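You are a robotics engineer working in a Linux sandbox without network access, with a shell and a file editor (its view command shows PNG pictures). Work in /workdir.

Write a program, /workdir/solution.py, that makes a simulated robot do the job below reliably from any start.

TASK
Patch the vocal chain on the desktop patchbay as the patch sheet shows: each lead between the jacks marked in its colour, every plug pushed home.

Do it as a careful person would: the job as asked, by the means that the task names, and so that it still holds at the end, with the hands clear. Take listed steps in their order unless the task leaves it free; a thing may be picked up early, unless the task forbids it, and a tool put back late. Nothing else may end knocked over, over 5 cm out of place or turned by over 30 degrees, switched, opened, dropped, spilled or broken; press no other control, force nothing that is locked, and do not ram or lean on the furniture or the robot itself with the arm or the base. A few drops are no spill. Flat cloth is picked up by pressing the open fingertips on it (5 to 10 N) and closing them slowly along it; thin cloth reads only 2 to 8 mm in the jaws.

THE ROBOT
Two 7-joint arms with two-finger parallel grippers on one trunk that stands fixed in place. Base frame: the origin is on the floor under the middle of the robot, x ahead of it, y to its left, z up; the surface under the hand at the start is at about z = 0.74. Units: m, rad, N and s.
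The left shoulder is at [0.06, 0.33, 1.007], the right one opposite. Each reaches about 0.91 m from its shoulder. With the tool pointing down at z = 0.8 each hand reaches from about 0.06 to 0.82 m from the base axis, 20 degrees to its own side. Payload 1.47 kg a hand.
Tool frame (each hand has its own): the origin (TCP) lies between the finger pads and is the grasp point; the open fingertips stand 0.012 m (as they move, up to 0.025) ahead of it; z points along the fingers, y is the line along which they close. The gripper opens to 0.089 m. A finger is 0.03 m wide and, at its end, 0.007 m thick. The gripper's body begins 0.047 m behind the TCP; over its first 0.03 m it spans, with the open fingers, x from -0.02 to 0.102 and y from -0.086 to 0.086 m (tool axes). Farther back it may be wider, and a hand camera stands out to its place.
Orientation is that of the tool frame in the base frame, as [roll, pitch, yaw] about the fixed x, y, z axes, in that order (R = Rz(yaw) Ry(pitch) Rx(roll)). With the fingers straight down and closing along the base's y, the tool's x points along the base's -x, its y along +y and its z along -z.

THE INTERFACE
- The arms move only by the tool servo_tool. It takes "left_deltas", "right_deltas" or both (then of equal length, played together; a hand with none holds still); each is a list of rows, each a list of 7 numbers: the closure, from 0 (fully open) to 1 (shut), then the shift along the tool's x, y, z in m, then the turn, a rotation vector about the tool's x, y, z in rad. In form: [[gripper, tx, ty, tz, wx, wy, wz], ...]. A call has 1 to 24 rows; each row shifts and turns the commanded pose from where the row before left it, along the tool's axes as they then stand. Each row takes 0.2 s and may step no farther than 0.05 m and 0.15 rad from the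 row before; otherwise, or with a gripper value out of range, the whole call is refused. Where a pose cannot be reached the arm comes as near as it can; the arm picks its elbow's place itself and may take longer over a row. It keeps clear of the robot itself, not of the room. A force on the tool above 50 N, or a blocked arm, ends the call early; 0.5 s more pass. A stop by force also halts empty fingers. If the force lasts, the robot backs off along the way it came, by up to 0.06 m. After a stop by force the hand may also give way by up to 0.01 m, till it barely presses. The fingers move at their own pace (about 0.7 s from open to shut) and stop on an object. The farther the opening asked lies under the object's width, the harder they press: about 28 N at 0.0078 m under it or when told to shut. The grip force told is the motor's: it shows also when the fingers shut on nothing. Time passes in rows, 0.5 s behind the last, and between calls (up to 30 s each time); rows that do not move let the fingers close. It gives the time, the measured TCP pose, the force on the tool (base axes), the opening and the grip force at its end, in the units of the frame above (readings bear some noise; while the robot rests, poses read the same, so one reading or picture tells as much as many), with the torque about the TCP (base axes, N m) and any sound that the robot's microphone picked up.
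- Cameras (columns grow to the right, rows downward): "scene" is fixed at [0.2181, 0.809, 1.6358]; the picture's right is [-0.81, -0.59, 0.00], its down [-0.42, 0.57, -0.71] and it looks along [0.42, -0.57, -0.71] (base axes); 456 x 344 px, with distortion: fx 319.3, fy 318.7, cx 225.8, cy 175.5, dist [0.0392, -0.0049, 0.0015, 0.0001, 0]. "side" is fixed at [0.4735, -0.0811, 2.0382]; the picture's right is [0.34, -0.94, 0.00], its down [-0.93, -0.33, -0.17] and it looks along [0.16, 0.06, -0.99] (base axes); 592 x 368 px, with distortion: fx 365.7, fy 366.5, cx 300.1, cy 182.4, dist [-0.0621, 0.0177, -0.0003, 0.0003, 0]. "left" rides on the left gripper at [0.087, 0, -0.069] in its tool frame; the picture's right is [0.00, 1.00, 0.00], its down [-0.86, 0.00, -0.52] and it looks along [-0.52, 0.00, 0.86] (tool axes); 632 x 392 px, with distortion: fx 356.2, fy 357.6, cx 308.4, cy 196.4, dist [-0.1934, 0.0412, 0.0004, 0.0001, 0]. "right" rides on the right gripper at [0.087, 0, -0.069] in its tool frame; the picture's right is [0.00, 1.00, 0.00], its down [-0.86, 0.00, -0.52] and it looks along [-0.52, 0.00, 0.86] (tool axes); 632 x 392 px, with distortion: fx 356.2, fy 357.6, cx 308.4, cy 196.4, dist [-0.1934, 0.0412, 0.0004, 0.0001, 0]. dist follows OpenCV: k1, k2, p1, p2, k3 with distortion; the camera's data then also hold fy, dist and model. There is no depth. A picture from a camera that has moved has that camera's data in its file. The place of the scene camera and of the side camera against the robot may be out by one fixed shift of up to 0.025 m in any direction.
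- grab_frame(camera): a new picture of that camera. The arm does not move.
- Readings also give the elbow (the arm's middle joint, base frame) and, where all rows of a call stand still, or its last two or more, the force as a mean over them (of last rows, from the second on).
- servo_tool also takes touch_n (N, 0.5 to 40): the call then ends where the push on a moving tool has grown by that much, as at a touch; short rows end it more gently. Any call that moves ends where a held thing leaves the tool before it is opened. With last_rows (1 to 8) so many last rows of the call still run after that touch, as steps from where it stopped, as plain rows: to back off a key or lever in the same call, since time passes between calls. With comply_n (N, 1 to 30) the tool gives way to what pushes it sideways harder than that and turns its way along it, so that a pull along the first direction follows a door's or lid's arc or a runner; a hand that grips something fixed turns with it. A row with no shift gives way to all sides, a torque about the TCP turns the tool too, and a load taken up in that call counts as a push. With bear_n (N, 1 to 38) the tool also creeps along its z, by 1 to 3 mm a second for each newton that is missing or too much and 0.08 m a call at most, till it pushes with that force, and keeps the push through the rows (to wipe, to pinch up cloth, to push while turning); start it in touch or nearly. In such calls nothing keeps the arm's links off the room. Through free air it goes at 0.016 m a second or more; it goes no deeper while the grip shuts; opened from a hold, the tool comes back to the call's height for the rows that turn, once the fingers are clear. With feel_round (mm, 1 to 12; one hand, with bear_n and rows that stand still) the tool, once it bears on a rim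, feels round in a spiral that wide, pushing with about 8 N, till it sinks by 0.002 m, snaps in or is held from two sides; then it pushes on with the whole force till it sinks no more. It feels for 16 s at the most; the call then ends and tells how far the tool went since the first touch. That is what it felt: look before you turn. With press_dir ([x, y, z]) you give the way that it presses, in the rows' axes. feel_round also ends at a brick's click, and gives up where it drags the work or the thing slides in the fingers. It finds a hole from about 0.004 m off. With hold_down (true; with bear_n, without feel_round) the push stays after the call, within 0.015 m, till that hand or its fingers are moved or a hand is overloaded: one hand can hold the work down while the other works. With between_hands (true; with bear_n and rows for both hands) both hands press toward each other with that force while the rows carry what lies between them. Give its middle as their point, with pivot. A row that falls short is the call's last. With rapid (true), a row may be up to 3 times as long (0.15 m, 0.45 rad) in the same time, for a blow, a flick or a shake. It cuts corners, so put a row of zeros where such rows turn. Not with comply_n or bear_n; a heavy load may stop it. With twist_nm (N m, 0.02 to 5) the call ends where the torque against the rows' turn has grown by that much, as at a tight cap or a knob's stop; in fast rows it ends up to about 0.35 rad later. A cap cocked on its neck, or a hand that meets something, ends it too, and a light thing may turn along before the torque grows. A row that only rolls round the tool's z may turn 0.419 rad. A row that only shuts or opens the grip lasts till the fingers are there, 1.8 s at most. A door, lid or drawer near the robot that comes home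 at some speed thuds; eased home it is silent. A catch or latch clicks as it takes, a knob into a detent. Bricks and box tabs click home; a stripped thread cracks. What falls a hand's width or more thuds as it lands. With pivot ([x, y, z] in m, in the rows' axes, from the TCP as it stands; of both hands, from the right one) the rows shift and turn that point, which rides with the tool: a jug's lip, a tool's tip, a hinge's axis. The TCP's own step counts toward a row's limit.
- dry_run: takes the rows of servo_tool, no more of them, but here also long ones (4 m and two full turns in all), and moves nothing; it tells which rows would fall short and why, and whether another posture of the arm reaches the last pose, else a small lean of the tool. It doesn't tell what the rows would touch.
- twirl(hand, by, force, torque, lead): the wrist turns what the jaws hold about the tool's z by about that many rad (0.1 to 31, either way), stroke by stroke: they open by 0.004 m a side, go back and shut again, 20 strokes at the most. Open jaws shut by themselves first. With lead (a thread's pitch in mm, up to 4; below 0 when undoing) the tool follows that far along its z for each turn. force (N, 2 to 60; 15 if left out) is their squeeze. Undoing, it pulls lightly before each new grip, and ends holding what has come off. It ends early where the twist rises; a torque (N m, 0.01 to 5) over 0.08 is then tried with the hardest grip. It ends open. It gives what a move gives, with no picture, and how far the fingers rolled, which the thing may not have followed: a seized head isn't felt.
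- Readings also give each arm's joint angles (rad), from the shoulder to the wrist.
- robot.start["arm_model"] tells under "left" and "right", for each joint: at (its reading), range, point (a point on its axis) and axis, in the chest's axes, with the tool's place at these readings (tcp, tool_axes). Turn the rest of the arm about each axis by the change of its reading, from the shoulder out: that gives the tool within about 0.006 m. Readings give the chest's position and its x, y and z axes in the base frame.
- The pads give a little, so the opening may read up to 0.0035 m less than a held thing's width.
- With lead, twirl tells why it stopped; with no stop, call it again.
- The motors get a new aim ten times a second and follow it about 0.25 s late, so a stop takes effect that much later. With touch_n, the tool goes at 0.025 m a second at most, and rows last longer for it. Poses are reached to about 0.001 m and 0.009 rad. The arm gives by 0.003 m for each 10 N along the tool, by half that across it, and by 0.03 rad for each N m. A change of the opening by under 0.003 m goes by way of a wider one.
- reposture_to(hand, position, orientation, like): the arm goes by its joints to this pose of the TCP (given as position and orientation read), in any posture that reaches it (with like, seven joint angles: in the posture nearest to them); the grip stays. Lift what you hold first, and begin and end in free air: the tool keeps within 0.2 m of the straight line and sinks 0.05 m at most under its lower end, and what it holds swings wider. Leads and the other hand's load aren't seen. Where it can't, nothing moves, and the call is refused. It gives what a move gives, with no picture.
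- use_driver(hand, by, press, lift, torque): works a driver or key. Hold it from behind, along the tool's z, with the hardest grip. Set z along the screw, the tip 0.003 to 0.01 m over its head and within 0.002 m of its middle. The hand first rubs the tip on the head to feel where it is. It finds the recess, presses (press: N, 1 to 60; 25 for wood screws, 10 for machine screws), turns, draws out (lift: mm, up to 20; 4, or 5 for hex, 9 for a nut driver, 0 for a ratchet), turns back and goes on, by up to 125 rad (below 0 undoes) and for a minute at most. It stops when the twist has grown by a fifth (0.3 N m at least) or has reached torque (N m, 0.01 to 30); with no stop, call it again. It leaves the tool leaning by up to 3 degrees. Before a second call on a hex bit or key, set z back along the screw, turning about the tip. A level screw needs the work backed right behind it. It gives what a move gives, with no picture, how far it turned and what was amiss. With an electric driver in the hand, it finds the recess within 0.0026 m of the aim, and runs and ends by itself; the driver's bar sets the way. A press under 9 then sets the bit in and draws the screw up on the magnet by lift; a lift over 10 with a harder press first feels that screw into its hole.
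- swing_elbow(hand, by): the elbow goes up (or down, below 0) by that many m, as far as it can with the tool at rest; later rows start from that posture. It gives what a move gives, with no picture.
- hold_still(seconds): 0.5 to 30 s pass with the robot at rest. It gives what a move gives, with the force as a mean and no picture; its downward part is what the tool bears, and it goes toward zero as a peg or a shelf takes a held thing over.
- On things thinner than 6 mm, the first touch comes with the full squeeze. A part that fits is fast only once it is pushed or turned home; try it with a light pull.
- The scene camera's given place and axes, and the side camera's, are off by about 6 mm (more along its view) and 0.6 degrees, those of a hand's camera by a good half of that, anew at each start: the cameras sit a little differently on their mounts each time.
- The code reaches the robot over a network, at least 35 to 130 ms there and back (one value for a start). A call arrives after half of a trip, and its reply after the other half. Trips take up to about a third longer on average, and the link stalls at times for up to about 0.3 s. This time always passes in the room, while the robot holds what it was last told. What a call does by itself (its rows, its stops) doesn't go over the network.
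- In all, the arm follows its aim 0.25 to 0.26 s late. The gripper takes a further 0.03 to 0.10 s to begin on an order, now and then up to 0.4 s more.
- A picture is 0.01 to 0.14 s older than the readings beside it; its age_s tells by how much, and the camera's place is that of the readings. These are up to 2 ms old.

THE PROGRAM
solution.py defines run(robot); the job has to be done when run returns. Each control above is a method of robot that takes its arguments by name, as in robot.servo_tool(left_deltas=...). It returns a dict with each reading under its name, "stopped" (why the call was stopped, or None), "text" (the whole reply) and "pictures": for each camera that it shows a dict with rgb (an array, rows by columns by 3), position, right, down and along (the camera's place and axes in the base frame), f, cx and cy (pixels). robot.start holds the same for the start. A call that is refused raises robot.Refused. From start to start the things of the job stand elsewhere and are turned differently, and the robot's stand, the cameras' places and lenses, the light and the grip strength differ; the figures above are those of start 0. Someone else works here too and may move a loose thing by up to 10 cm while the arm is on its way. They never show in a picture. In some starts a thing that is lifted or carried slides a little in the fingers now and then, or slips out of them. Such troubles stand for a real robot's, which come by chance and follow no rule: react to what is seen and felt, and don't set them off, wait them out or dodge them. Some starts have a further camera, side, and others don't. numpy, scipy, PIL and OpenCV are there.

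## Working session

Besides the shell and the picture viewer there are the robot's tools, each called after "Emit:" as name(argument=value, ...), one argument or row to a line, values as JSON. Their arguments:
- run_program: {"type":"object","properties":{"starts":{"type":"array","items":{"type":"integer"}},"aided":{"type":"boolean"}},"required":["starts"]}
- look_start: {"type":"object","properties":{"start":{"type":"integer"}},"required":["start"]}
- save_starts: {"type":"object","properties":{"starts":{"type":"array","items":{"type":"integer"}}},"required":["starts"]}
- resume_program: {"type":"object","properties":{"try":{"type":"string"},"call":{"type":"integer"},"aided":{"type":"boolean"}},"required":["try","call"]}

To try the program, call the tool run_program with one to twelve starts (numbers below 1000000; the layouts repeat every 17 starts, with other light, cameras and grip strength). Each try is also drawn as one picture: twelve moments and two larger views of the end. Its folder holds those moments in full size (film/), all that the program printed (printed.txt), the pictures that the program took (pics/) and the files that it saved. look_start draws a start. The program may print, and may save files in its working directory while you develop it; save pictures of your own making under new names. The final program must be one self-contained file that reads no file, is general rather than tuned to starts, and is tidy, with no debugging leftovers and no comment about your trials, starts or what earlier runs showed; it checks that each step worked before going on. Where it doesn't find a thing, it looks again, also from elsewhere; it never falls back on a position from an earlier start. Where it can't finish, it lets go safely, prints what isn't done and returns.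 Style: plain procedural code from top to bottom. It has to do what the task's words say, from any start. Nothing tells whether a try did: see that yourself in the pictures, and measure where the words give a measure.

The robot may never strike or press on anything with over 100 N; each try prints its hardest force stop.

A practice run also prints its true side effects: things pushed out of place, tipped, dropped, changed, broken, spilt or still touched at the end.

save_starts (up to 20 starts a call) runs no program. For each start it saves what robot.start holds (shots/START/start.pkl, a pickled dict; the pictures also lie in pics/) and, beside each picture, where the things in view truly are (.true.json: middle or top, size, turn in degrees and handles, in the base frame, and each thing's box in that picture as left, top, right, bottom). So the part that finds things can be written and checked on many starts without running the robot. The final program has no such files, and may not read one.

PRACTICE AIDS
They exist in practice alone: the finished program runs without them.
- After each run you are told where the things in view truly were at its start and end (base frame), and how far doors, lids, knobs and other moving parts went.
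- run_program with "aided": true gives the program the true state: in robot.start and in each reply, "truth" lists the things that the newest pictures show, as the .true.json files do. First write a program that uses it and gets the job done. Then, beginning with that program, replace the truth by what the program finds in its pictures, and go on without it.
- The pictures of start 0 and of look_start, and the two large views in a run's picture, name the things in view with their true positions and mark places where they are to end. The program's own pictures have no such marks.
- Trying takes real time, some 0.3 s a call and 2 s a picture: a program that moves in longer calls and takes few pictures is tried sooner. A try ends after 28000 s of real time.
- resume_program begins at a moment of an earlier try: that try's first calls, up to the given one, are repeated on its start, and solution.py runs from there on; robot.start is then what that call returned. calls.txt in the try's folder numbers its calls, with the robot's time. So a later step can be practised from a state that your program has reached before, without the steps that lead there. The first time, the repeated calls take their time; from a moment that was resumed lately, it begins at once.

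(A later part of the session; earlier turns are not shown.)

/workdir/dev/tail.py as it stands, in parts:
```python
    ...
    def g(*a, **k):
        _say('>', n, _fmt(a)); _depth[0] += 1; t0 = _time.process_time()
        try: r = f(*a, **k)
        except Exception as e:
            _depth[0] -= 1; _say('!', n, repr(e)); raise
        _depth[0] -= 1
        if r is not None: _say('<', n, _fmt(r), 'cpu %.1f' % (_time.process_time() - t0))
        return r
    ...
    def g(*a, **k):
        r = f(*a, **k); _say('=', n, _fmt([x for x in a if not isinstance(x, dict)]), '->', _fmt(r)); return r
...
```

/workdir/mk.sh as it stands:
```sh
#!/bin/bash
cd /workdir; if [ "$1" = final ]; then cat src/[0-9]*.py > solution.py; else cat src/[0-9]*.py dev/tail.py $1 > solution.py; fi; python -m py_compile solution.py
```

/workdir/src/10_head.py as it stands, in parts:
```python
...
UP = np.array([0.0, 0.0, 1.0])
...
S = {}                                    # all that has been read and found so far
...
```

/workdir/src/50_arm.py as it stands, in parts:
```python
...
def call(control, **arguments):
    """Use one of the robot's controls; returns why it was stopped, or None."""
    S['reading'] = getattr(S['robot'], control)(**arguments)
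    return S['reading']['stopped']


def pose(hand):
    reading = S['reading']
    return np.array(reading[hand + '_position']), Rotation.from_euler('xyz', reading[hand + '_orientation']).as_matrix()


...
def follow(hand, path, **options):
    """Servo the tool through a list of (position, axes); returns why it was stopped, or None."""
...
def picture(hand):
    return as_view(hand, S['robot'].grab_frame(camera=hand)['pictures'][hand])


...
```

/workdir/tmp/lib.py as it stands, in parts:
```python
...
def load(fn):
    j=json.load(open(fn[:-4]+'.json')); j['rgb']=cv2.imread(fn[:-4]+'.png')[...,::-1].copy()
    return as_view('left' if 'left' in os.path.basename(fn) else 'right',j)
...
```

View /workdir/runs/009_start3/film.png

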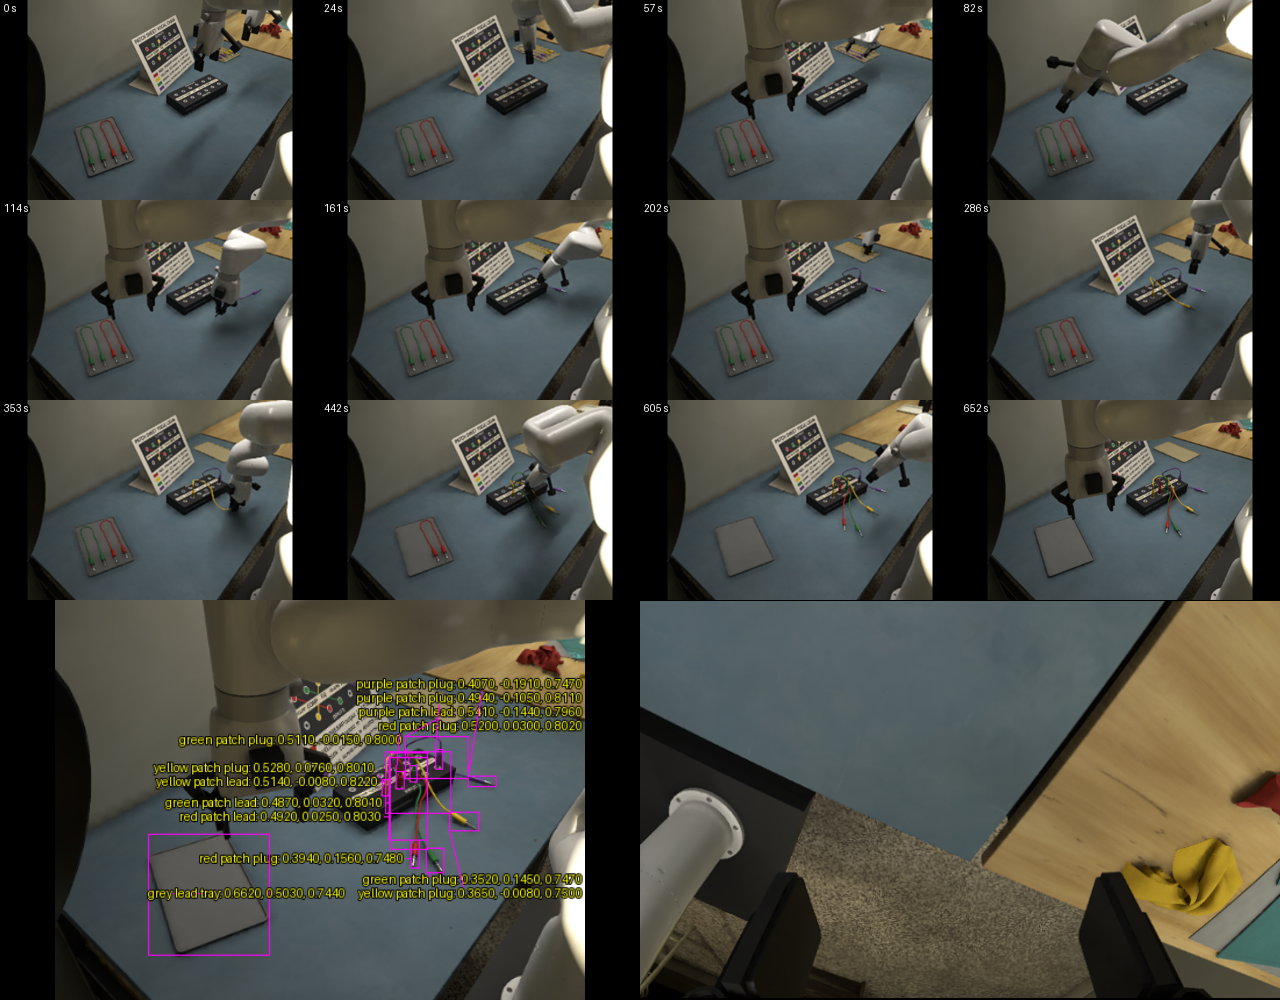

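```bash
cd /workdir; awk '/> insert/{f=1} /> patch/{f=0} f' runs/009_start3/log.txt | cut -c1-200 | sed 's/  */ /g'
```

```text
 146.2 #107 > insert (right, purple, (input, 6), ([-0.0077 0 0.0228], [0.4492 -0.0058 0.8934]))
 151.2 #108 . servo r 21 [0.3961 -0.0872 0.9179] [169 -27] F [0.4, 0.3, -0.6] w 0.0135 q [-0.2 -0.5 1 2.6 0 0.5 -2.2] 
 151.2 #109 pic right p [0.413 -0.091 0.891] -92/1 | p [0.354 -0.202 0.749] -19/79 | d [0.546 0.002 0.767] -101/0
 151.2 #109 = track_bay () -> 0.001177
 153.5 #110 . servo r 8 [0.4746 -0.101 0.8731] [169 -27] F [0.3, -0.2, -0.2] w 0.0135 q [-1 -0.2 1.5 2.5 -0.4 0.4 -2] 
 153.5 #111 pic right p [0.492 -0.104 0.847] -92/1 | p [0.405 -0.191 0.748] -61/82 | d [0.546 0.002 0.767] -101/0
 153.5 #111 = track_bay () -> 0.001435
 154.8 #112 . servo r 1 [0.4768 -0.1027 0.8607] [169 -27] F [-0.3, -0.2, 0.2] w 0.0135 q [-1.1 -0.2 1.7 2.5 -0.4 0.3 -2] 
 158.3 #113 . servo r 15 {'touch_n': 5} [0.4769 -0.102 0.8462] [169 -27] F [-1.9, 1.2, 2.1] w 0.0135 q [-1.3 -0.3 1.8 2.5 -0.3 0.3 -2] 
 160.9 #114 . servo r 13 {'touch_n': 22} [0.478 -0.1021 0.8352] [169 -27] F [0.2, 1.5, -2.3] w 0.0135 q [-1.3 -0.3 1.9 2.5 -0.3 0.2 -2] stopped in row 10 (right hand): the force on the tool chang
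 160.9 #115 pic right p [0.494 -0.105 0.81] -91/2 | p [0.407 -0.19 0.747] -81/90 | d [0.546 0.002 0.767] -101/0
 162.0 #116 . servo r 1 [0.4778 -0.1035 0.8362] [169 -27] F [0.1, -1.0, 0.5] w 0.0251 q [-1.3 -0.3 1.9 2.5 -0.3 0.2 -2] 
 165.0 #117 . servo r 12 [0.34 -0.0767 0.9663] [169 -27] F [0.1, 0.7, 0.7] w 0.0251 q [0.1 -0.7 0.8 2.6 0.1 0.8 -2.2] 
 165.0 #118 pic right p [0.494 -0.105 0.811] -91/1 | p [0.407 -0.191 0.747] -81/90 | d [0.546 0.002 0.767] -101/0
 251.9 #181 > insert (right, yellow, (input, 2), ([-0.0073 0.0003 0.0224], [0.4128 -0.015 0.9107]))
 256.8 #182 . servo r 20 [0.4335 0.0934 0.9177] [169 -25] F [0.8, 0.0, 1.1] w 0.0138 q [0.3 0.3 0.8 1.9 -0.8 1 -1.5] 
 256.8 #183 pic right y [0.45 0.09 0.89] -94/2 | y [0.389 -0.025 0.752] -26/75 | d [0.546 0.002 0.767] -101/0
 256.8 #183 = track_bay () -> 0.0009812
 259.0 #184 . servo r 8 [0.5124 0.0804 0.8741] [169 -24] F [-0.1, 0.1, -0.2] w 0.0138 q [0.3 0.5 0.6 1.8 -0.9 0.9 -1.5] 
 259.0 #185 pic right y [0.529 0.077 0.847] -94/2 | y [0.388 -0.023 0.753] -16/72 | d [0.546 0.002 0.767] -101/0
 259.0 #185 = track_bay () -> 0.0009153
 260.0 #186 . servo r 1 [0.5127 0.0777 0.8603] [169 -24] F [-0.2, -0.2, 0.2] w 0.0138 q [0.3 0.5 0.6 1.8 -0.9 0.9 -1.5] 
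 260.8 #187 . servo r 1 [0.5135 0.0798 0.8614] [169 -25] F [0.1, 0.4, -0.4] w 0.0138 q [0.3 0.5 0.6 1.8 -0.9 0.9 -1.5] 
 261.6 #188 . servo r 1 [0.5126 0.0794 0.8613] [169 -24] F [-1.0, -0.3, -0.6] w 0.0138 q [0.3 0.6 0.6 1.8 -0.9 0.9 -1.5] 
 264.1 #189 . servo r 15 {'touch_n': 5} [0.5133 0.0798 0.8555] [169 -25] F [-0.6, -0.9, 1.2] w 0.0138 q [0.3 0.6 0.6 1.8 -0.9 0.9 -1.5] stopped in row 10 (right hand): the force on the tool chang
 267.7 #190 . servo r 3 {'bear_n': 10} [0.511 0.079 0.8376] [169 -26] F [0.0, 0.2, 1.1] w 0.0136 q [0.3 0.6 0.6 1.8 -1 0.8 -1.4] stopped in row 3 (right hand): it sank and bears again, or is held
 270.1 #191 . servo r 9 {'touch_n': 22} [0.5118 0.0793 0.8284] [169 -25] F [-2.2, -4.0, 10.9] w 0.0136 q [0.3 0.6 0.6 1.8 -1 0.8 -1.4] 
 270.1 #192 pic right y [0.529 0.076 0.801] -94/1 | y [0.388 -0.016 0.755] -50/70 | d [0.546 0.002 0.767] -101/0
 271.5 #193 . servo r 1 [0.5116 0.0791 0.8281] [169 -25] F [-0.6, -0.1, 0.9] w 0.0251 q [0.3 0.6 0.6 1.8 -1 0.8 -1.4] 
 274.5 #194 . servo r 12 [0.3759 0.105 0.9523] [169 -23] F [-0.4, 0.1, 0.1] w 0.0251 q [0.3 0.2 0.8 1.9 -0.7 1 -1.5] 
 274.5 #195 pic right y [0.529 0.076 0.801] -95/1 | y [0.388 -0.016 0.755] -50/70 | d [0.546 0.002 0.767] -101/0
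 426.5 #305 > insert (left, green, (input, 4), ([-0.0081 -0.0002 0.0225], [0.4438 0.0096 0.896]))
 431.9 #306 . servo l 23 [0.4155 0.0045 0.9166] [-191 -26] F [0.2, 0.9, 0.1] w 0.0138 q [-0.3 -0.2 1.1 2.5 -0.2 0.4 -2.4] 
 431.9 #307 pic left g [0.359 0.09 0.748] -179/82 | g [0.432 0.001 0.891] -115/2 | d [0.546 0.002 0.767] -101/0
 431.9 #307 = track_bay () -> 0.0005673
 434.0 #308 . servo l 7 [0.4929 -0.0121 0.8743] [-191 -27] F [-0.2, -0.4, -0.5] w 0.0138 q [-0.3 0.4 1 2.2 -1.1 0.6 -1.8] 
 434.0 #309 pic left g [0.362 0.089 0.748] 81/82 | g [0.51 -0.015 0.849] -114/1 | d [0.546 0.002 0.767] -101/0
 434.0 #309 = track_bay () -> 0.0006225
 434.9 #310 . servo l 1 [0.4937 -0.0116 0.8611] [-191 -27] F [0.2, -0.4, 0.8] w 0.0138 q [-0.2 0.4 1 2.2 -1.1 0.6 -1.8] 
 435.8 #311 . servo l 1 [0.4947 -0.012 0.86] [-191 -26] F [-0.1, -0.4, -0.7] w 0.0138 q [-0.2 0.4 1 2.2 -1.1 0.6 -1.8] 
 439.1 #312 . servo l 14 {'touch_n': 5} [0.4943 -0.0116 0.8457] [-191 -27] F [-0.6, 0.7, 1.3] w 0.0138 q [-0.2 0.4 0.9 2.2 -1.2 0.6 -1.7] 
 442.3 #313 . servo l 13 {'touch_n': 22} [0.4941 -0.0119 0.8257] [-191 -27] F [-4.5, 6.1, 14.8] w 0.0138 q [-0.2 0.5 0.9 2.2 -1.3 0.6 -1.6] 
 442.3 #314 pic left g [0.362 0.091 0.748] 77/82 | g [0.511 -0.015 0.8] -115/1 | d [0.546 0.002 0.767] -101/0
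 444.2 #315 . servo l 1 [0.4938 -0.0118 0.8256] [-191 -27] F [0.1, -0.8, -1.2] w 0.0248 q [-0.1 0.5 0.9 2.2 -1.3 0.6 -1.6] 
 447.1 #316 . servo l 12 [0.3589 0.0157 0.9519] [-191 -26] F [0.1, 0.2, -0.1] w 0.0248 q [0 -0.5 0.9 2.5 0.1 0.6 -2.5] 
 447.1 #317 pic left g [0.362 0.091 0.748] 77/82 | g [0.511 -0.015 0.8] -114/1 | d [0.546 0.002 0.767] -101/0
 582.8 #416 > insert (left, red, (input, 3), ([-0.0086 -0.0002 0.0238], [0.4823 0.0073 0.8759]))
 588.2 #417 . servo l 23 [0.4206 0.0494 0.9162] [-191 -29] F [0.0, -0.4, -1.0] w 0.0142 q [-0.2 -0.3 0.9 2.6 -0.1 0.3 -2.5] 
 588.2 #418 pic left r [0.399 0.15 0.748] 68/82 | r [0.439 0.046 0.89] -135/1 | d [0.546 0.002 0.767] -101/0
 588.2 #418 = track_bay () -> 0.0007559
 590.5 #419 . servo l 8 [0.5024 0.0336 0.8743] [-191 -29] F [0.0, 0.1, -0.1] w 0.0142 q [-0.4 0.3 1 2.3 -1.1 0.4 -1.8] 
 590.5 #420 pic left r [0.408 0.149 0.748] 44/82 | r [0.521 0.03 0.848] -134/1 | d [0.546 0.002 0.767] -101/0
 590.5 #420 = track_bay () -> 5.024e-05
 591.5 #421 . servo l 1 [0.4999 0.0356 0.8596] [-191 -29] F [-1.0, -0.8, -0.4] w 0.0142 q [-0.4 0.3 1 2.3 -1.2 0.4 -1.8] 
 592.3 #422 . servo l 1 [0.5012 0.0343 0.8602] [-191 -29] F [-0.5, -0.1, -0.4] w 0.0142 q [-0.4 0.3 1 2.3 -1.2 0.4 -1.8] 
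 595.6 #423 . servo l 14 {'touch_n': 5} [0.5013 0.0339 0.8463] [-191 -29] F [1.4, 0.0, 0.2] w 0.0142 q [-0.3 0.3 0.9 2.3 -1.3 0.4 -1.7] 
 599.0 #424 . servo l 14 {'touch_n': 22} [0.5014 0.0334 0.8265] [-191 -29] F [-1.0, 2.7, 11.3] w 0.0142 q [-0.3 0.4 0.9 2.3 -1.4 0.5 -1.6] 
 599.0 #425 pic left r [0.412 0.151 0.748] 38/82 | r [0.52 0.03 0.802] -133/1 | d [0.546 0.002 0.767] -101/0
 600.9 #426 . servo l 1 [0.5009 0.0335 0.8264] [-191 -29] F [0.5, -0.7, 0.2] w 0.0248 q [-0.3 0.4 0.9 2.3 -1.4 0.5 -1.6] 
 603.9 #427 . servo l 12 [0.3651 0.0603 0.9523] [-191 -28] F [0.6, 0.2, -0.3] w 0.0248 q [0.1 -0.6 0.7 2.7 0.1 0.5 -2.6] 
 603.9 #428 pic left r [0.412 0.151 0.748] 37/82 | r [0.52 0.03 0.802] -133/1 | d [0.546 0.002 0.767] -101/0
```

```bash
cd /workdir; awk '/> patch \(yellow, \(output/{n++} n==1' runs/009_start3/log.txt | cut -c1-220 | sed 's/  */ /g' | head -60; ls runs/009_start3/pics/*.png | xargs -n1 basename | tr '\n' ' '
```

```text
 274.5 #195 > patch (yellow, (output, 3))
 274.5 #195 > search_plugs (yellow)
 275.7 #196 . servo r 1 [0.3757 0.1052 0.9707] [169 -24] F [0.6, 0.0, 0.1] w 0.0251 q [0.3 0.2 0.8 1.9 -0.6 1.1 -1.5] 
 277.7 #197 . servo r 7 [0.3073 0.0977 1.012] [160 10] F [-0.5, 0.2, 0.5] w 0.0888 q [0.1 0.1 0.9 1.8 0.1 1.3 -1.8] 
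 278.8 #199 pic right y [0.529 0.076 0.801] -95/1 | y [0.388 -0.016 0.755] -50/70 | d [0.546 0.002 0.767] -101/0
 278.8 #199 = loose_plugs (red) -> ()
 278.8 #199 = loose_plugs (green) -> ()
 278.8 #199 = loose_plugs (yellow) -> (([0.3996 -0.015 0.7519], [-0.9598 -0.2766 -0.0475]))
 278.8 #199 = loose_plugs (purple) -> (([0.5272 -0.1348 0.8014], [0.7466 -0.665 -0.02]), ([0.3944 -0.1692 0.7726], [0.3545 -0.6604 -0.662]))
 278.8 #199 = loose_plugs (yellow) -> (([0.3996 -0.015 0.7519], [-0.9598 -0.2766 -0.0475]))
 278.8 #199 < search_plugs (([0.3996 -0.015 0.7519], [-0.9598 -0.2766 -0.0475])) cpu 0.6
 278.8 #199 > plan_take (yellow, [0.3996 -0.015 0.7519], [-0.9598 -0.2766 -0.0475])
 278.8 #199 < plan_take (left, ([0.36 -0.015 0.747], -2.094)) cpu 0.0
 278.8 #199 > take (left, yellow, [0.3996 -0.015 0.7519], [-0.9598 -0.2766 -0.0475], ([0.36 -0.015 0.747], -2.094))
 278.8 #199 > straddle (left, yellow, [0.3996 -0.015 0.7519], [-0.9598 -0.2766 -0.0475], False)
 284.2 #200 . servo r 21 [0.4182 -0.5513 1.081] [30 -0] F [-0.6, 1.1, -0.4] w 0.0888 q [-0.7 -0.2 0.1 1.9 0 1.4 -1.1] 
 286.4 #201 . repos l 0 [0.3986 -0.0157 0.9695] [-164 -0] F [-0.8, 1.0, 0.0] w 0.0888 q [0.5 0.1 0.3 2 -0 1.1 -2.1] 
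 287.8 #202 . servo l 4 [0.3998 -0.0151 0.872] [-164 0] F [-0.2, 0.6, -0.6] w 0.0248 q [0.5 0.2 0.3 2.1 -0.1 0.8 -2] 
 287.8 #203 pic left y [0.529 0.076 0.801] -95/1 | y [0.388 -0.016 0.755] -50/70 | d [0.546 0.002 0.767] -101/0
 287.8 #203 = loose_plugs (yellow) -> (([0.3971 -0.0119 0.7563], [-0.8809 -0.4065 -0.2425]))
 289.0 #204 . servo l 2 [0.3972 -0.0113 0.8767] [-155 -0] F [-0.5, 0.6, -0.2] w 0.0248 q [0.5 0.1 0.3 2.1 -0.1 0.9 -1.9] 
 289.8 #205 . servo l 1 [0.3974 -0.0114 0.8758] [-155 -0] F [-0.2, 0.2, 0.0] w 0.0248 q [0.5 0.2 0.3 2.1 -0.1 0.9 -1.9] 
 289.8 #206 pic left y [0.529 0.076 0.801] -95/1 | y [0.388 -0.016 0.755] -50/70 | d [0.546 0.002 0.767] -101/0
 289.8 #206 = loose_plugs (yellow) -> (([0.398 -0.0116 0.7549], [-0.8824 -0.4211 -0.2099]))
 291.4 #207 . servo l 3 [0.3974 -0.0117 0.824] [-154 -0] F [0.4, -0.1, -0.9] w 0.0248 q [0.5 0.3 0.3 2.2 -0.1 0.7 -1.8] 
 292.1 #208 . servo l 1 [0.3982 -0.0118 0.8253] [-154 0] F [0.0, 0.4, -0.6] w 0.0248 q [0.5 0.3 0.3 2.2 -0.1 0.7 -1.8] 
 292.1 #209 pic left y [0.529 0.076 0.801] -95/1 | y [0.388 -0.016 0.755] -50/70 | d [0.546 0.002 0.767] -101/0
 292.1 #209 = loose_plugs (yellow) -> (([0.3982 -0.0112 0.756], [-0.8786 -0.4179 -0.2311]))
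 293.4 #210 . servo l 2 [0.3988 -0.0116 0.7922] [-154 0] F [0.3, 0.7, 0.9] w 0.0248 q [0.5 0.3 0.3 2.2 -0.1 0.6 -1.8] 
 294.1 #211 . servo l 1 [0.398 -0.0107 0.7908] [-155 0] F [-0.8, 0.3, -0.4] w 0.0248 q [0.5 0.3 0.3 2.2 -0.1 0.6 -1.8] 
 294.9 #212 . servo l 1 [0.3989 -0.0107 0.792] [-154 -0] F [1.1, 0.7, 1.1] w 0.0248 q [0.5 0.3 0.3 2.2 -0.2 0.6 -1.8] 
 297.3 #213 . servo l 9 {'touch_n': 4} [0.3974 -0.0115 0.7763] [-154 -0] F [1.2, -0.1, -0.6] w 0.0248 q [0.5 0.4 0.3 2.2 -0.2 0.6 -1.8] 
 297.3 #213 < straddle ([0.3982 -0.0112 0.756], [-0.8786 -0.4179 -0.2311]) cpu 0.7
 298.2 #214 . servo l 1 [0.3974 -0.0115 0.7763] [-154 -0] F [0.4, 0.2, 0.5] w 0.0138 q [0.5 0.4 0.3 2.2 -0.2 0.6 -1.8] 
 300.4 #215 . servo l 8 [0.3599 -0.0149 0.7784] [-120 0] F [-0.3, 0.0, 0.2] w 0.0138 q [0.6 0.3 0.2 2.3 -0.1 0.6 -1.2] 
 302.4 #216 . servo l 7 {'touch_n': 4} [0.3604 -0.0155 0.7705] [-120 -0] F [0.4, -1.1, 0.1] w 0.0138 q [0.6 0.3 0.2 2.3 -0.1 0.6 -1.1] stopped in row 7 (left hand): the force on the tool changed by as much as was as
 303.2 #217 . servo l 1 [0.3604 -0.0155 0.7705] [-120 -0] F [0.0, -1.0, -0.2] w 0.0138 q [0.6 0.3 0.2 2.3 -0.1 0.6 -1.1] 
 304.2 #218 . servo l 1 [0.3603 -0.0154 0.7705] [-120 -0] F [1.2, 0.1, -0.2] w 0.0181 q [0.6 0.3 0.2 2.3 -0.1 0.6 -1.1] 
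 306.8 #219 . servo l 10 [0.3692 -0.0004 0.7675] [-120 60] F [0.2, -0.3, 0.3] w 0.0181 q [-0.3 0.7 0.7 2.2 0.9 0.8 -2.5] 
 306.8 #220 pic left y [0.529 0.076 0.801] -95/1 | y [0.349 -0.023 0.748] -52/83 | d [0.546 0.002 0.767] -101/0
 306.8 #220 = plug_between_fingers (yellow) -> None
 306.8 #220 ! take RuntimeError('the yellow plug is not between the fingers')
 306.8 #220 ! patch RuntimeError('the yellow plug is not between the fingers')
 306.8 #220 > let_go ()
 308.0 #221 . servo l 1 [0.3694 -0.0001 0.7673] [-120 60] F [-0.5, 1.4, 0.5] w 0.0253 q [-0.3 0.7 0.7 2.2 0.9 0.8 -2.5] 
 309.8 #222 . servo l 6 [0.3678 -0.0007 0.9689] [-120 60] F [0.5, 0.3, 0.3] w 0.0248 q [-0.5 0.1 0.9 2.2 1 1.3 -2.2] 
000_left.png 000_right.png 000_scene.png 000_side.png 010_left.png 013_left.png 017_left.png 022_left.png 026_left.png 033_left.png 042_right.png 045_right.png 050_right.png 055_right.png 061_right.png 067_right.png 072_left.png 077_right.png 083_right.png 086_right.png 108_right.png 111_right.png 113_right.png 122_right.png 124_right.png 129_right.png 132_right.png 134_right.png 139_right.png 142_right.png 145_right.png 148_right.png 152_right.png 154_right.png 159_right.png 161_right.png 167_right.png 169_right.png 173_right.png 191_right.png 194_right.png 197_right.png 204_right.png 208_right.png 212_right.png 215_right.png 217_right.png 224_right.png 228_right.png 232_right.png 237_left.png 240_left.png 243_left.png 255_left.png 261_left.png 263_left.png 267_left.png 276_left.png 282_left.png 284_left.png 288_left.png 298_left.png 302_left.png 308_left.png 311_left.png 314_left.png 330_left.png 333_left.png 335_left.png 343_left.png 346_left.png 348_left.png 350_left.png 356_left.png 359_left.png 363_left.png 368_right.png 372_right.png 384_right.png 390_right.png 392_right.png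 397_right.png 407_right.png 411_right.png 413_right.png 420_right.png 424_left.png 428_left.png 430_left.png 448_left.png 451_left.png 453_left.png 460_left.png 463_left.png 465_left.png 467_left.png 472_left.png 475_left.png 480_left.png 485_right.png 487_right.png 491_right.png 502_right.png 509_right.png 512_right.png 
```

```bash
cd /workdir; cat > tmp/pics.py <<'E'
import sys,glob,re,os,cv2,numpy as np
def files(run):
    d=glob.glob('/workdir/runs/%s*'%run)[0] if '_' not in run else '/workdir/runs/'+run
    ns=[int(re.search(r'#(\d+)',l).group(1)) for l in open(d+'/log.txt') if re.match(r'\s*[\d.]+ #\d+\s+pic ',l)]
    fs=sorted([f for f in glob.glob(d+'/pics/*.png') if not os.path.basename(f).startswith('000')],key=lambda f:int(os.path.basename(f).split('_')[0]))
    return dict(zip(ns,fs[-len(ns):]))
if __name__=='__main__':
    nc=int(sys.argv[1]); ims=[]; run=None
    for a in sys.argv[2:]:
        if a.startswith('r'): run=a[1:]; F=files(run); continue
        n=min(F,key=lambda k:abs(k-int(a))); im=cv2.imread(F[n])
        c=np.zeros((392,632,3),np.uint8); s=min(392/im.shape[0],632/im.shape[1]); im=cv2.resize(im,None,fx=s,fy=s); c[:im.shape[0],:im.shape[1]]=im[:392,:632]
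        c=(255*(c/255.)**0.75).astype(np.uint8); cv2.putText(c,'%s #%d %s'%(run,n,os.path.basename(F[n])[:-4]),(5,18),0,0.55,(0,255,255),1); ims.append(c)
    while len(ims)%nc: ims.append(np.zeros_like(ims[0]))
    cv2.imwrite('/workdir/tmp/g.png',np.vstack([np.hstack(ims[i:i+nc]) for i in range(0,len(ims),nc)]))
E
grep -n "between_fingers.*None" runs/009_start3/log.txt | cut -c1-80; python tmp/pics.py 3 r009 118 121 199 209 220 240 321 345 460
```

```text
355: 306.8 #220      = plug_between_fingers (yellow) -> None
393: 333.3 #240      = plug_between_fingers (yellow) -> None
436: 362.4 #264      = plug_between_fingers (yellow) -> None
561: 478.6 #341      = plug_between_fingers (green) -> None
609: 509.3 #369      = plug_between_fingers (green) -> None
753: 635.0 #454      = plug_between_fingers (red) -> None
```

View /workdir/tmp/g.png

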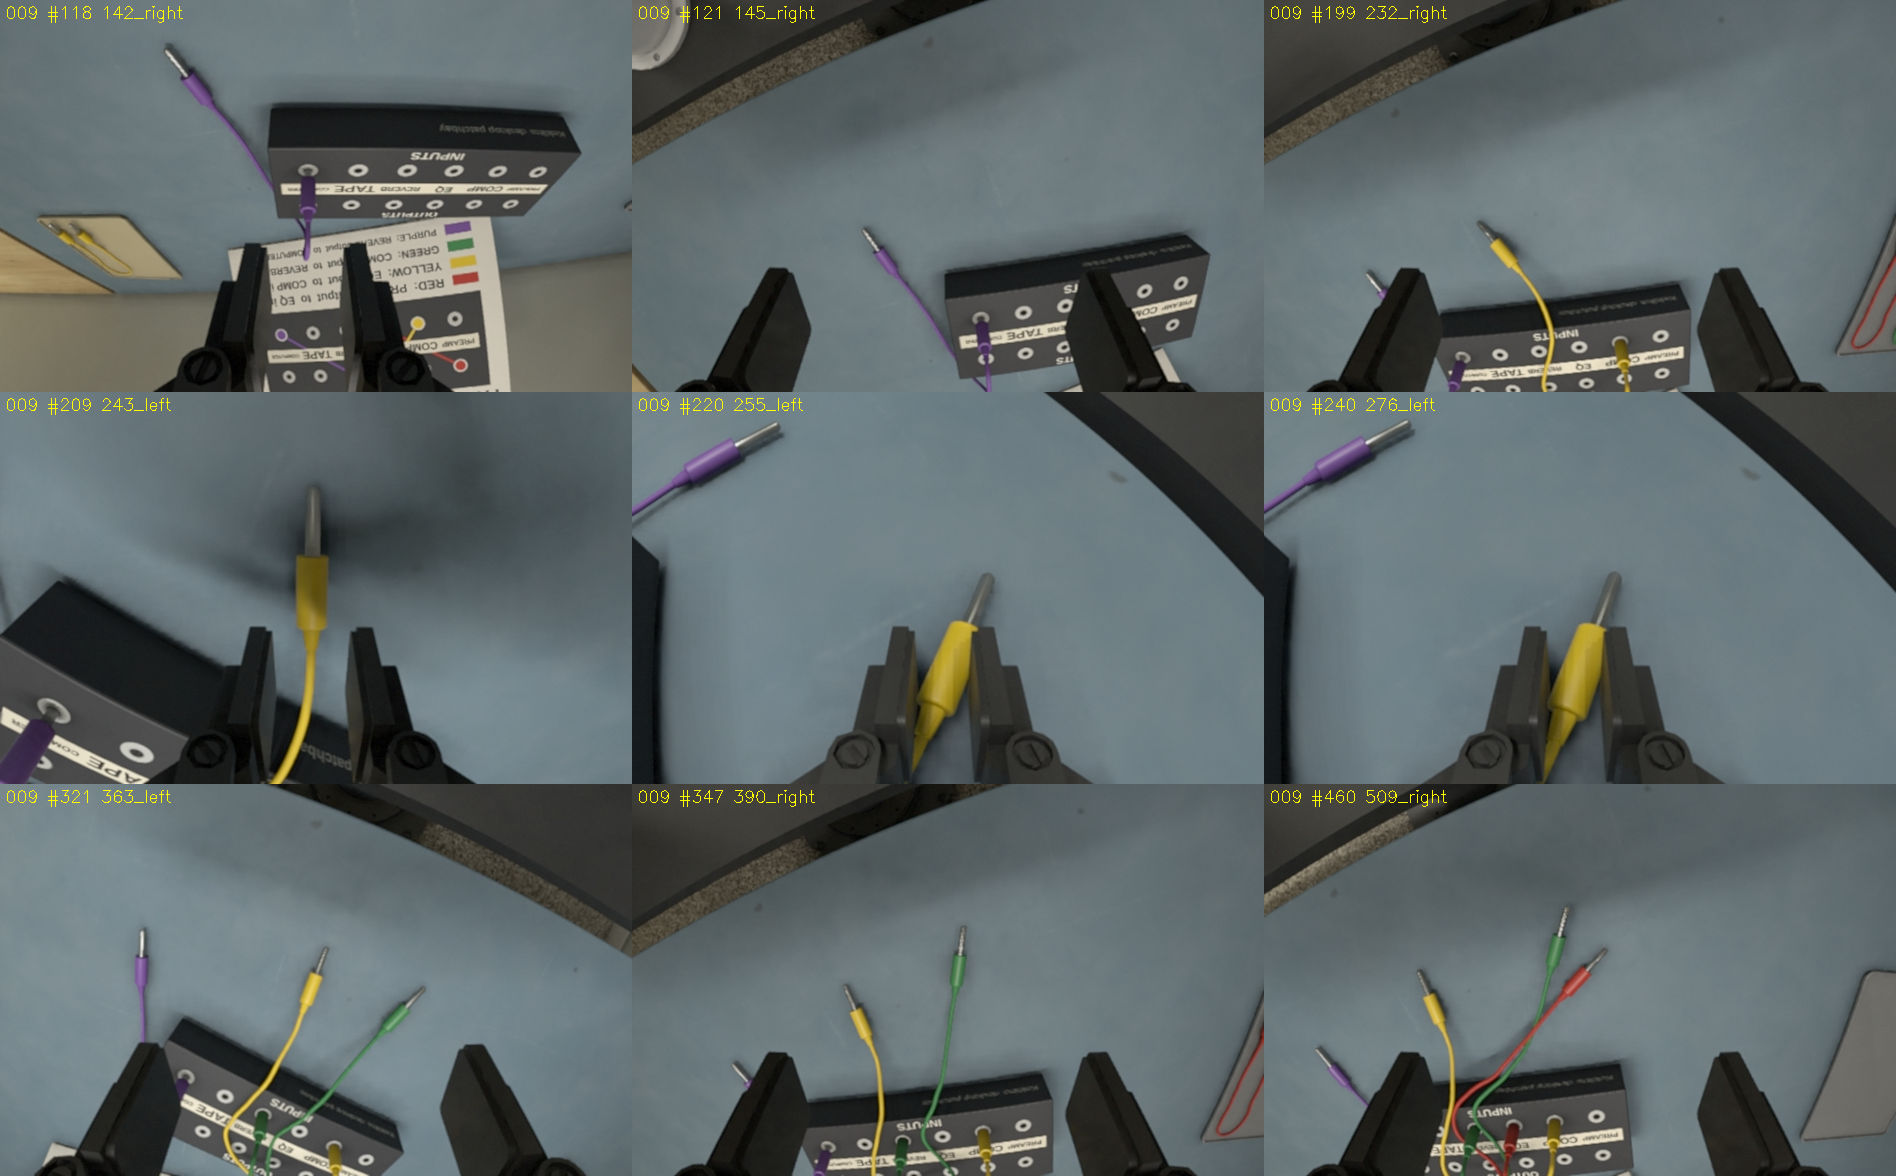

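```bash
cd /workdir; sed -n 130,142p runs/009_start3/calls.txt | cut -c1-150; cat > dev/x1.py <<'E'
def restore(robot, path):
    import pickle
    S.update(pickle.load(open(path, 'rb'))); S.update(robot=robot, reading=robot.start)
    call('hold_still', seconds=0.5)
def run(robot):
    restore(robot, '/workdir/runs/009_start3/state.pkl')
    S['dev name']='purple'; S['opening']['right']=0.0
    p0,R=pose('right'); out=[]
    for k in range(1,46):
        d=pose('right')[0]
        follow('right',[(d-0.0015*UP,R)]) if k<0 else None
        rows=[[1,*map(float,R.T@(-0.001*UP)),0,0,0]]+[[1,0,0,0,0,0,0]]*2
        call('servo_tool',right_deltas=rows)
        F=S['reading']['right_ft_force']; z=pose('right')[0][2]
        out.append('%.1f:%.1f'%(1000*(z-0.8565),F[2]))
        if k>22 and k%3==0: picture('right')
        if F[2]>24: break
    print(' '.join(out))
E
./mk.sh dev/x1.py
```

```text
130 179.5 s servo_tool
131 181.2 s servo_tool
132 182.3 s hold_still
133 182.4 s grab_frame
134 184.9 s servo_tool
135 184.9 s grab_frame
136 186.2 s servo_tool
137 190.3 s reposture_to
138 191.3 s servo_tool
139 192.4 s hold_still
140 192.4 s grab_frame
141 194.9 s servo_tool
142 194.9 s grab_frame
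```

Emit:
resume_program(
  try="009_start3",
  call=112,
  aided=true,
)

```text
start 3: the program ran to its end; ended at 210 s after 54 calls; force stops 0; side effects: pb bay is still touched; pb purple lead a is still touched; picture: runs/010_start3/film.png
truly, at the start (base frame, m): green patch lead middle [0.713, 0.526, 0.747]; green patch plug middle [0.608, 0.593, 0.751], turned -113.0 degrees; green patch plug middle [0.592, 0.556, 0.751], turned -114.0 degrees; red patch lead middle [0.68, 0.45, 0.747]; red patch plug middle [0.575, 0.518, 0.751], turned -113.0 degrees; red patch plug middle [0.559, 0.48, 0.751], turned -114.0 degrees; purple patch lead middle [0.777, -0.477, 0.747]; purple patch plug middle [0.659, -0.438, 0.751], turned -99.0 degrees; purple patch plug middle [0.652, -0.478, 0.751], turned -99.0 degrees; yellow patch lead middle [0.764, -0.558, 0.747]; yellow patch plug middle [0.646, -0.519, 0.751], turned -99.0 degrees; yellow patch plug middle [0.64, -0.559, 0.751], turned -99.0 degrees; desktop patchbay middle [0.546, 0.002, 0.767], turned -101.0 degrees
truly, at the end (base frame, m): green patch lead middle [0.713, 0.526, 0.747]; green patch plug middle [0.608, 0.593, 0.751], turned -113.0 degrees; green patch plug middle [0.592, 0.556, 0.751], turned -114.0 degrees; red patch lead middle [0.68, 0.45, 0.747]; red patch plug middle [0.575, 0.518, 0.751], turned -113.0 degrees; red patch plug middle [0.559, 0.48, 0.751], turned -114.0 degrees; purple patch lead middle [0.542, -0.143, 0.789]; purple patch plug middle [0.494, -0.105, 0.8], turned -92.0 degrees; purple patch plug middle [0.406, -0.19, 0.747], turned -81.0 degrees; yellow patch lead middle [0.764, -0.558, 0.747]; yellow patch plug middle [0.646, -0.519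, 0.751], turned -99.0 degrees; yellow patch plug middle [0.64, -0.559, 0.751], turned -99.0 degrees; desktop patchbay middle [0.546, 0.002, 0.767], turned -101.0 degrees; patch sheet middle [0.823, -0.075, 0.873], turned -82.0 degrees; grey lead tray middle [0.662, 0.502, 0.744], turned -113.0 degrees
2.9:-0.3 2.0:-0.5 0.7:1.0 -0.2:-0.1 -1.4:0.2 -1.3:-0.4 -3.2:-0.9 -3.9:-0.1 -5.2:-0.3 -6.3:0.3 -7.1:-0.4 -8.0:-0.4 -9.0:0.2 -9.5:1.2 -10.3:1.0 -10.7:3.2 -11.5:4.0 -11.9:4.7 -13.8:3.6 -14.5:4.8 -15.4:4.7 -17.1:3.7 -17.1:6.9 -17.5:8.9 -17.6:10.1 -18.1:11.2 -18.6:14.7 -18.7:15.5 -19.2:16.1 -19.6:18.8 -19.8:20.2 -20.1:21.8 -20.4:22.7 -22.7:19.4 -22.9:21.8 -25.3:16.2 -26.4:16.9 -27.6:16.9 -28.7:16.9 -29.9:16.8 -30.6:16.2 -31.7:15.5 -32.6:15.3 -33.2:16.3 -33.2:19.2
```

```bash
cd /workdir; tail -34 runs/010_start3/log.txt | cut -c1-150 | sed 's/  */ /g; s/q \[.*//; s/| p.*//'
```

```text
 179.3 #21 . servo r 3 [0.4773 -0.1023 0.842] [169 -27] F [-3.1, 0.7, 4.8] w 0.0139 
 180.4 #22 . servo r 3 [0.4773 -0.1024 0.8411] [169 -27] F [-3.4, 1.6, 4.7] w 0.0139 
 181.6 #23 . servo r 3 [0.4772 -0.1021 0.8394] [169 -27] F [-2.7, 1.0, 3.7] w 0.0139 
 182.8 #24 . servo r 3 [0.4772 -0.1021 0.8394] [169 -27] F [-4.5, 0.4, 6.9] w 0.0139 
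 184.0 #25 . servo r 3 [0.4773 -0.102 0.839] [169 -27] F [-4.8, -0.6, 8.9] w 0.0139 
 184.0 #26 pic right p [0.494 -0.105 0.813] -92/2 
 185.4 #27 . servo r 3 [0.4773 -0.1019 0.8389] [169 -27] F [-4.8, -1.4, 10.1] w 0.0139 
 186.6 #28 . servo r 3 [0.4777 -0.1022 0.8384] [169 -27] F [-6.0, -1.4, 11.2] w 0.0139 
 187.7 #29 . servo r 3 [0.478 -0.102 0.8379] [169 -27] F [-7.6, -1.5, 14.7] w 0.0139 
 187.7 #30 pic right p [0.494 -0.105 0.812] -92/2 
 189.0 #31 . servo r 3 [0.4777 -0.1019 0.8378] [169 -27] F [-6.7, -0.9, 15.5] w 0.0139 
 190.2 #32 . servo r 3 [0.4777 -0.1019 0.8373] [169 -27] F [-7.2, -0.9, 16.1] w 0.0139 
 191.3 #33 . servo r 3 [0.478 -0.1018 0.8369] [169 -27] F [-8.8, -0.9, 18.8] w 0.0139 
 191.3 #34 pic right p [0.495 -0.105 0.811] -92/3 
 192.6 #35 . servo r 3 [0.4782 -0.1018 0.8367] [169 -27] F [-9.3, -2.0, 20.2] w 0.0139 
 193.8 #36 . servo r 3 [0.4782 -0.1016 0.8364] [169 -27] F [-9.6, -2.1, 21.8] w 0.0139 
 194.9 #37 . servo r 3 [0.4784 -0.1016 0.8361] [169 -27] F [-10.6, -2.0, 22.7] w 0.0139 
 194.9 #38 pic right p [0.495 -0.105 0.81] -91/3 
 196.2 #39 . servo r 3 [0.4791 -0.1019 0.8338] [169 -27] F [-7.5, -2.8, 19.4] w 0.0139 
 197.3 #40 . servo r 3 [0.4791 -0.1019 0.8336] [169 -27] F [-9.6, -4.1, 21.8] w 0.0139 
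 198.5 #41 . servo r 3 [0.4791 -0.1021 0.8312] [169 -27] F [-6.6, -2.1, 16.2] w 0.0139 
 198.5 #42 pic right p [0.494 -0.105 0.808] -92/2 
 199.8 #43 . servo r 3 [0.4792 -0.102 0.8301] [169 -27] F [-6.3, -2.6, 16.9] w 0.0139 
 200.9 #44 . servo r 3 [0.4791 -0.1021 0.8289] [169 -27] F [-7.9, -1.7, 16.9] w 0.0139 
 202.1 #45 . servo r 3 [0.479 -0.1021 0.8278] [169 -27] F [-6.6, -1.9, 16.9] w 0.0139 
 202.1 #46 pic right p [0.494 -0.105 0.805] -92/2 
 203.5 #47 . servo r 3 [0.4788 -0.102 0.8266] [169 -27] F [-6.5, -2.0, 16.8] w 0.0139 
 204.7 #48 . servo r 3 [0.4788 -0.102 0.8259] [169 -27] F [-5.9, -2.6, 16.2] w 0.0139 
 205.9 #49 . servo r 3 [0.4787 -0.1022 0.8248] [169 -27] F [-7.0, -2.1, 15.5] w 0.0139 
 205.9 #50 pic right p [0.494 -0.105 0.802] -92/2 
 207.1 #51 . servo r 3 [0.4787 -0.1021 0.8239] [169 -27] F [-5.7, -1.8, 15.3] w 0.0139 
 208.3 #52 . servo r 3 [0.4788 -0.1019 0.8233] [169 -27] F [-7.3, -1.0, 16.3] w 0.0139 
 209.5 #53 . servo r 3 [0.4788 -0.1019 0.8233] [169 -27] F [-7.6, -1.2, 19.2] w 0.0139 
 209.5 #54 pic right p [0.494 -0.105 0.8] -92/2 
```

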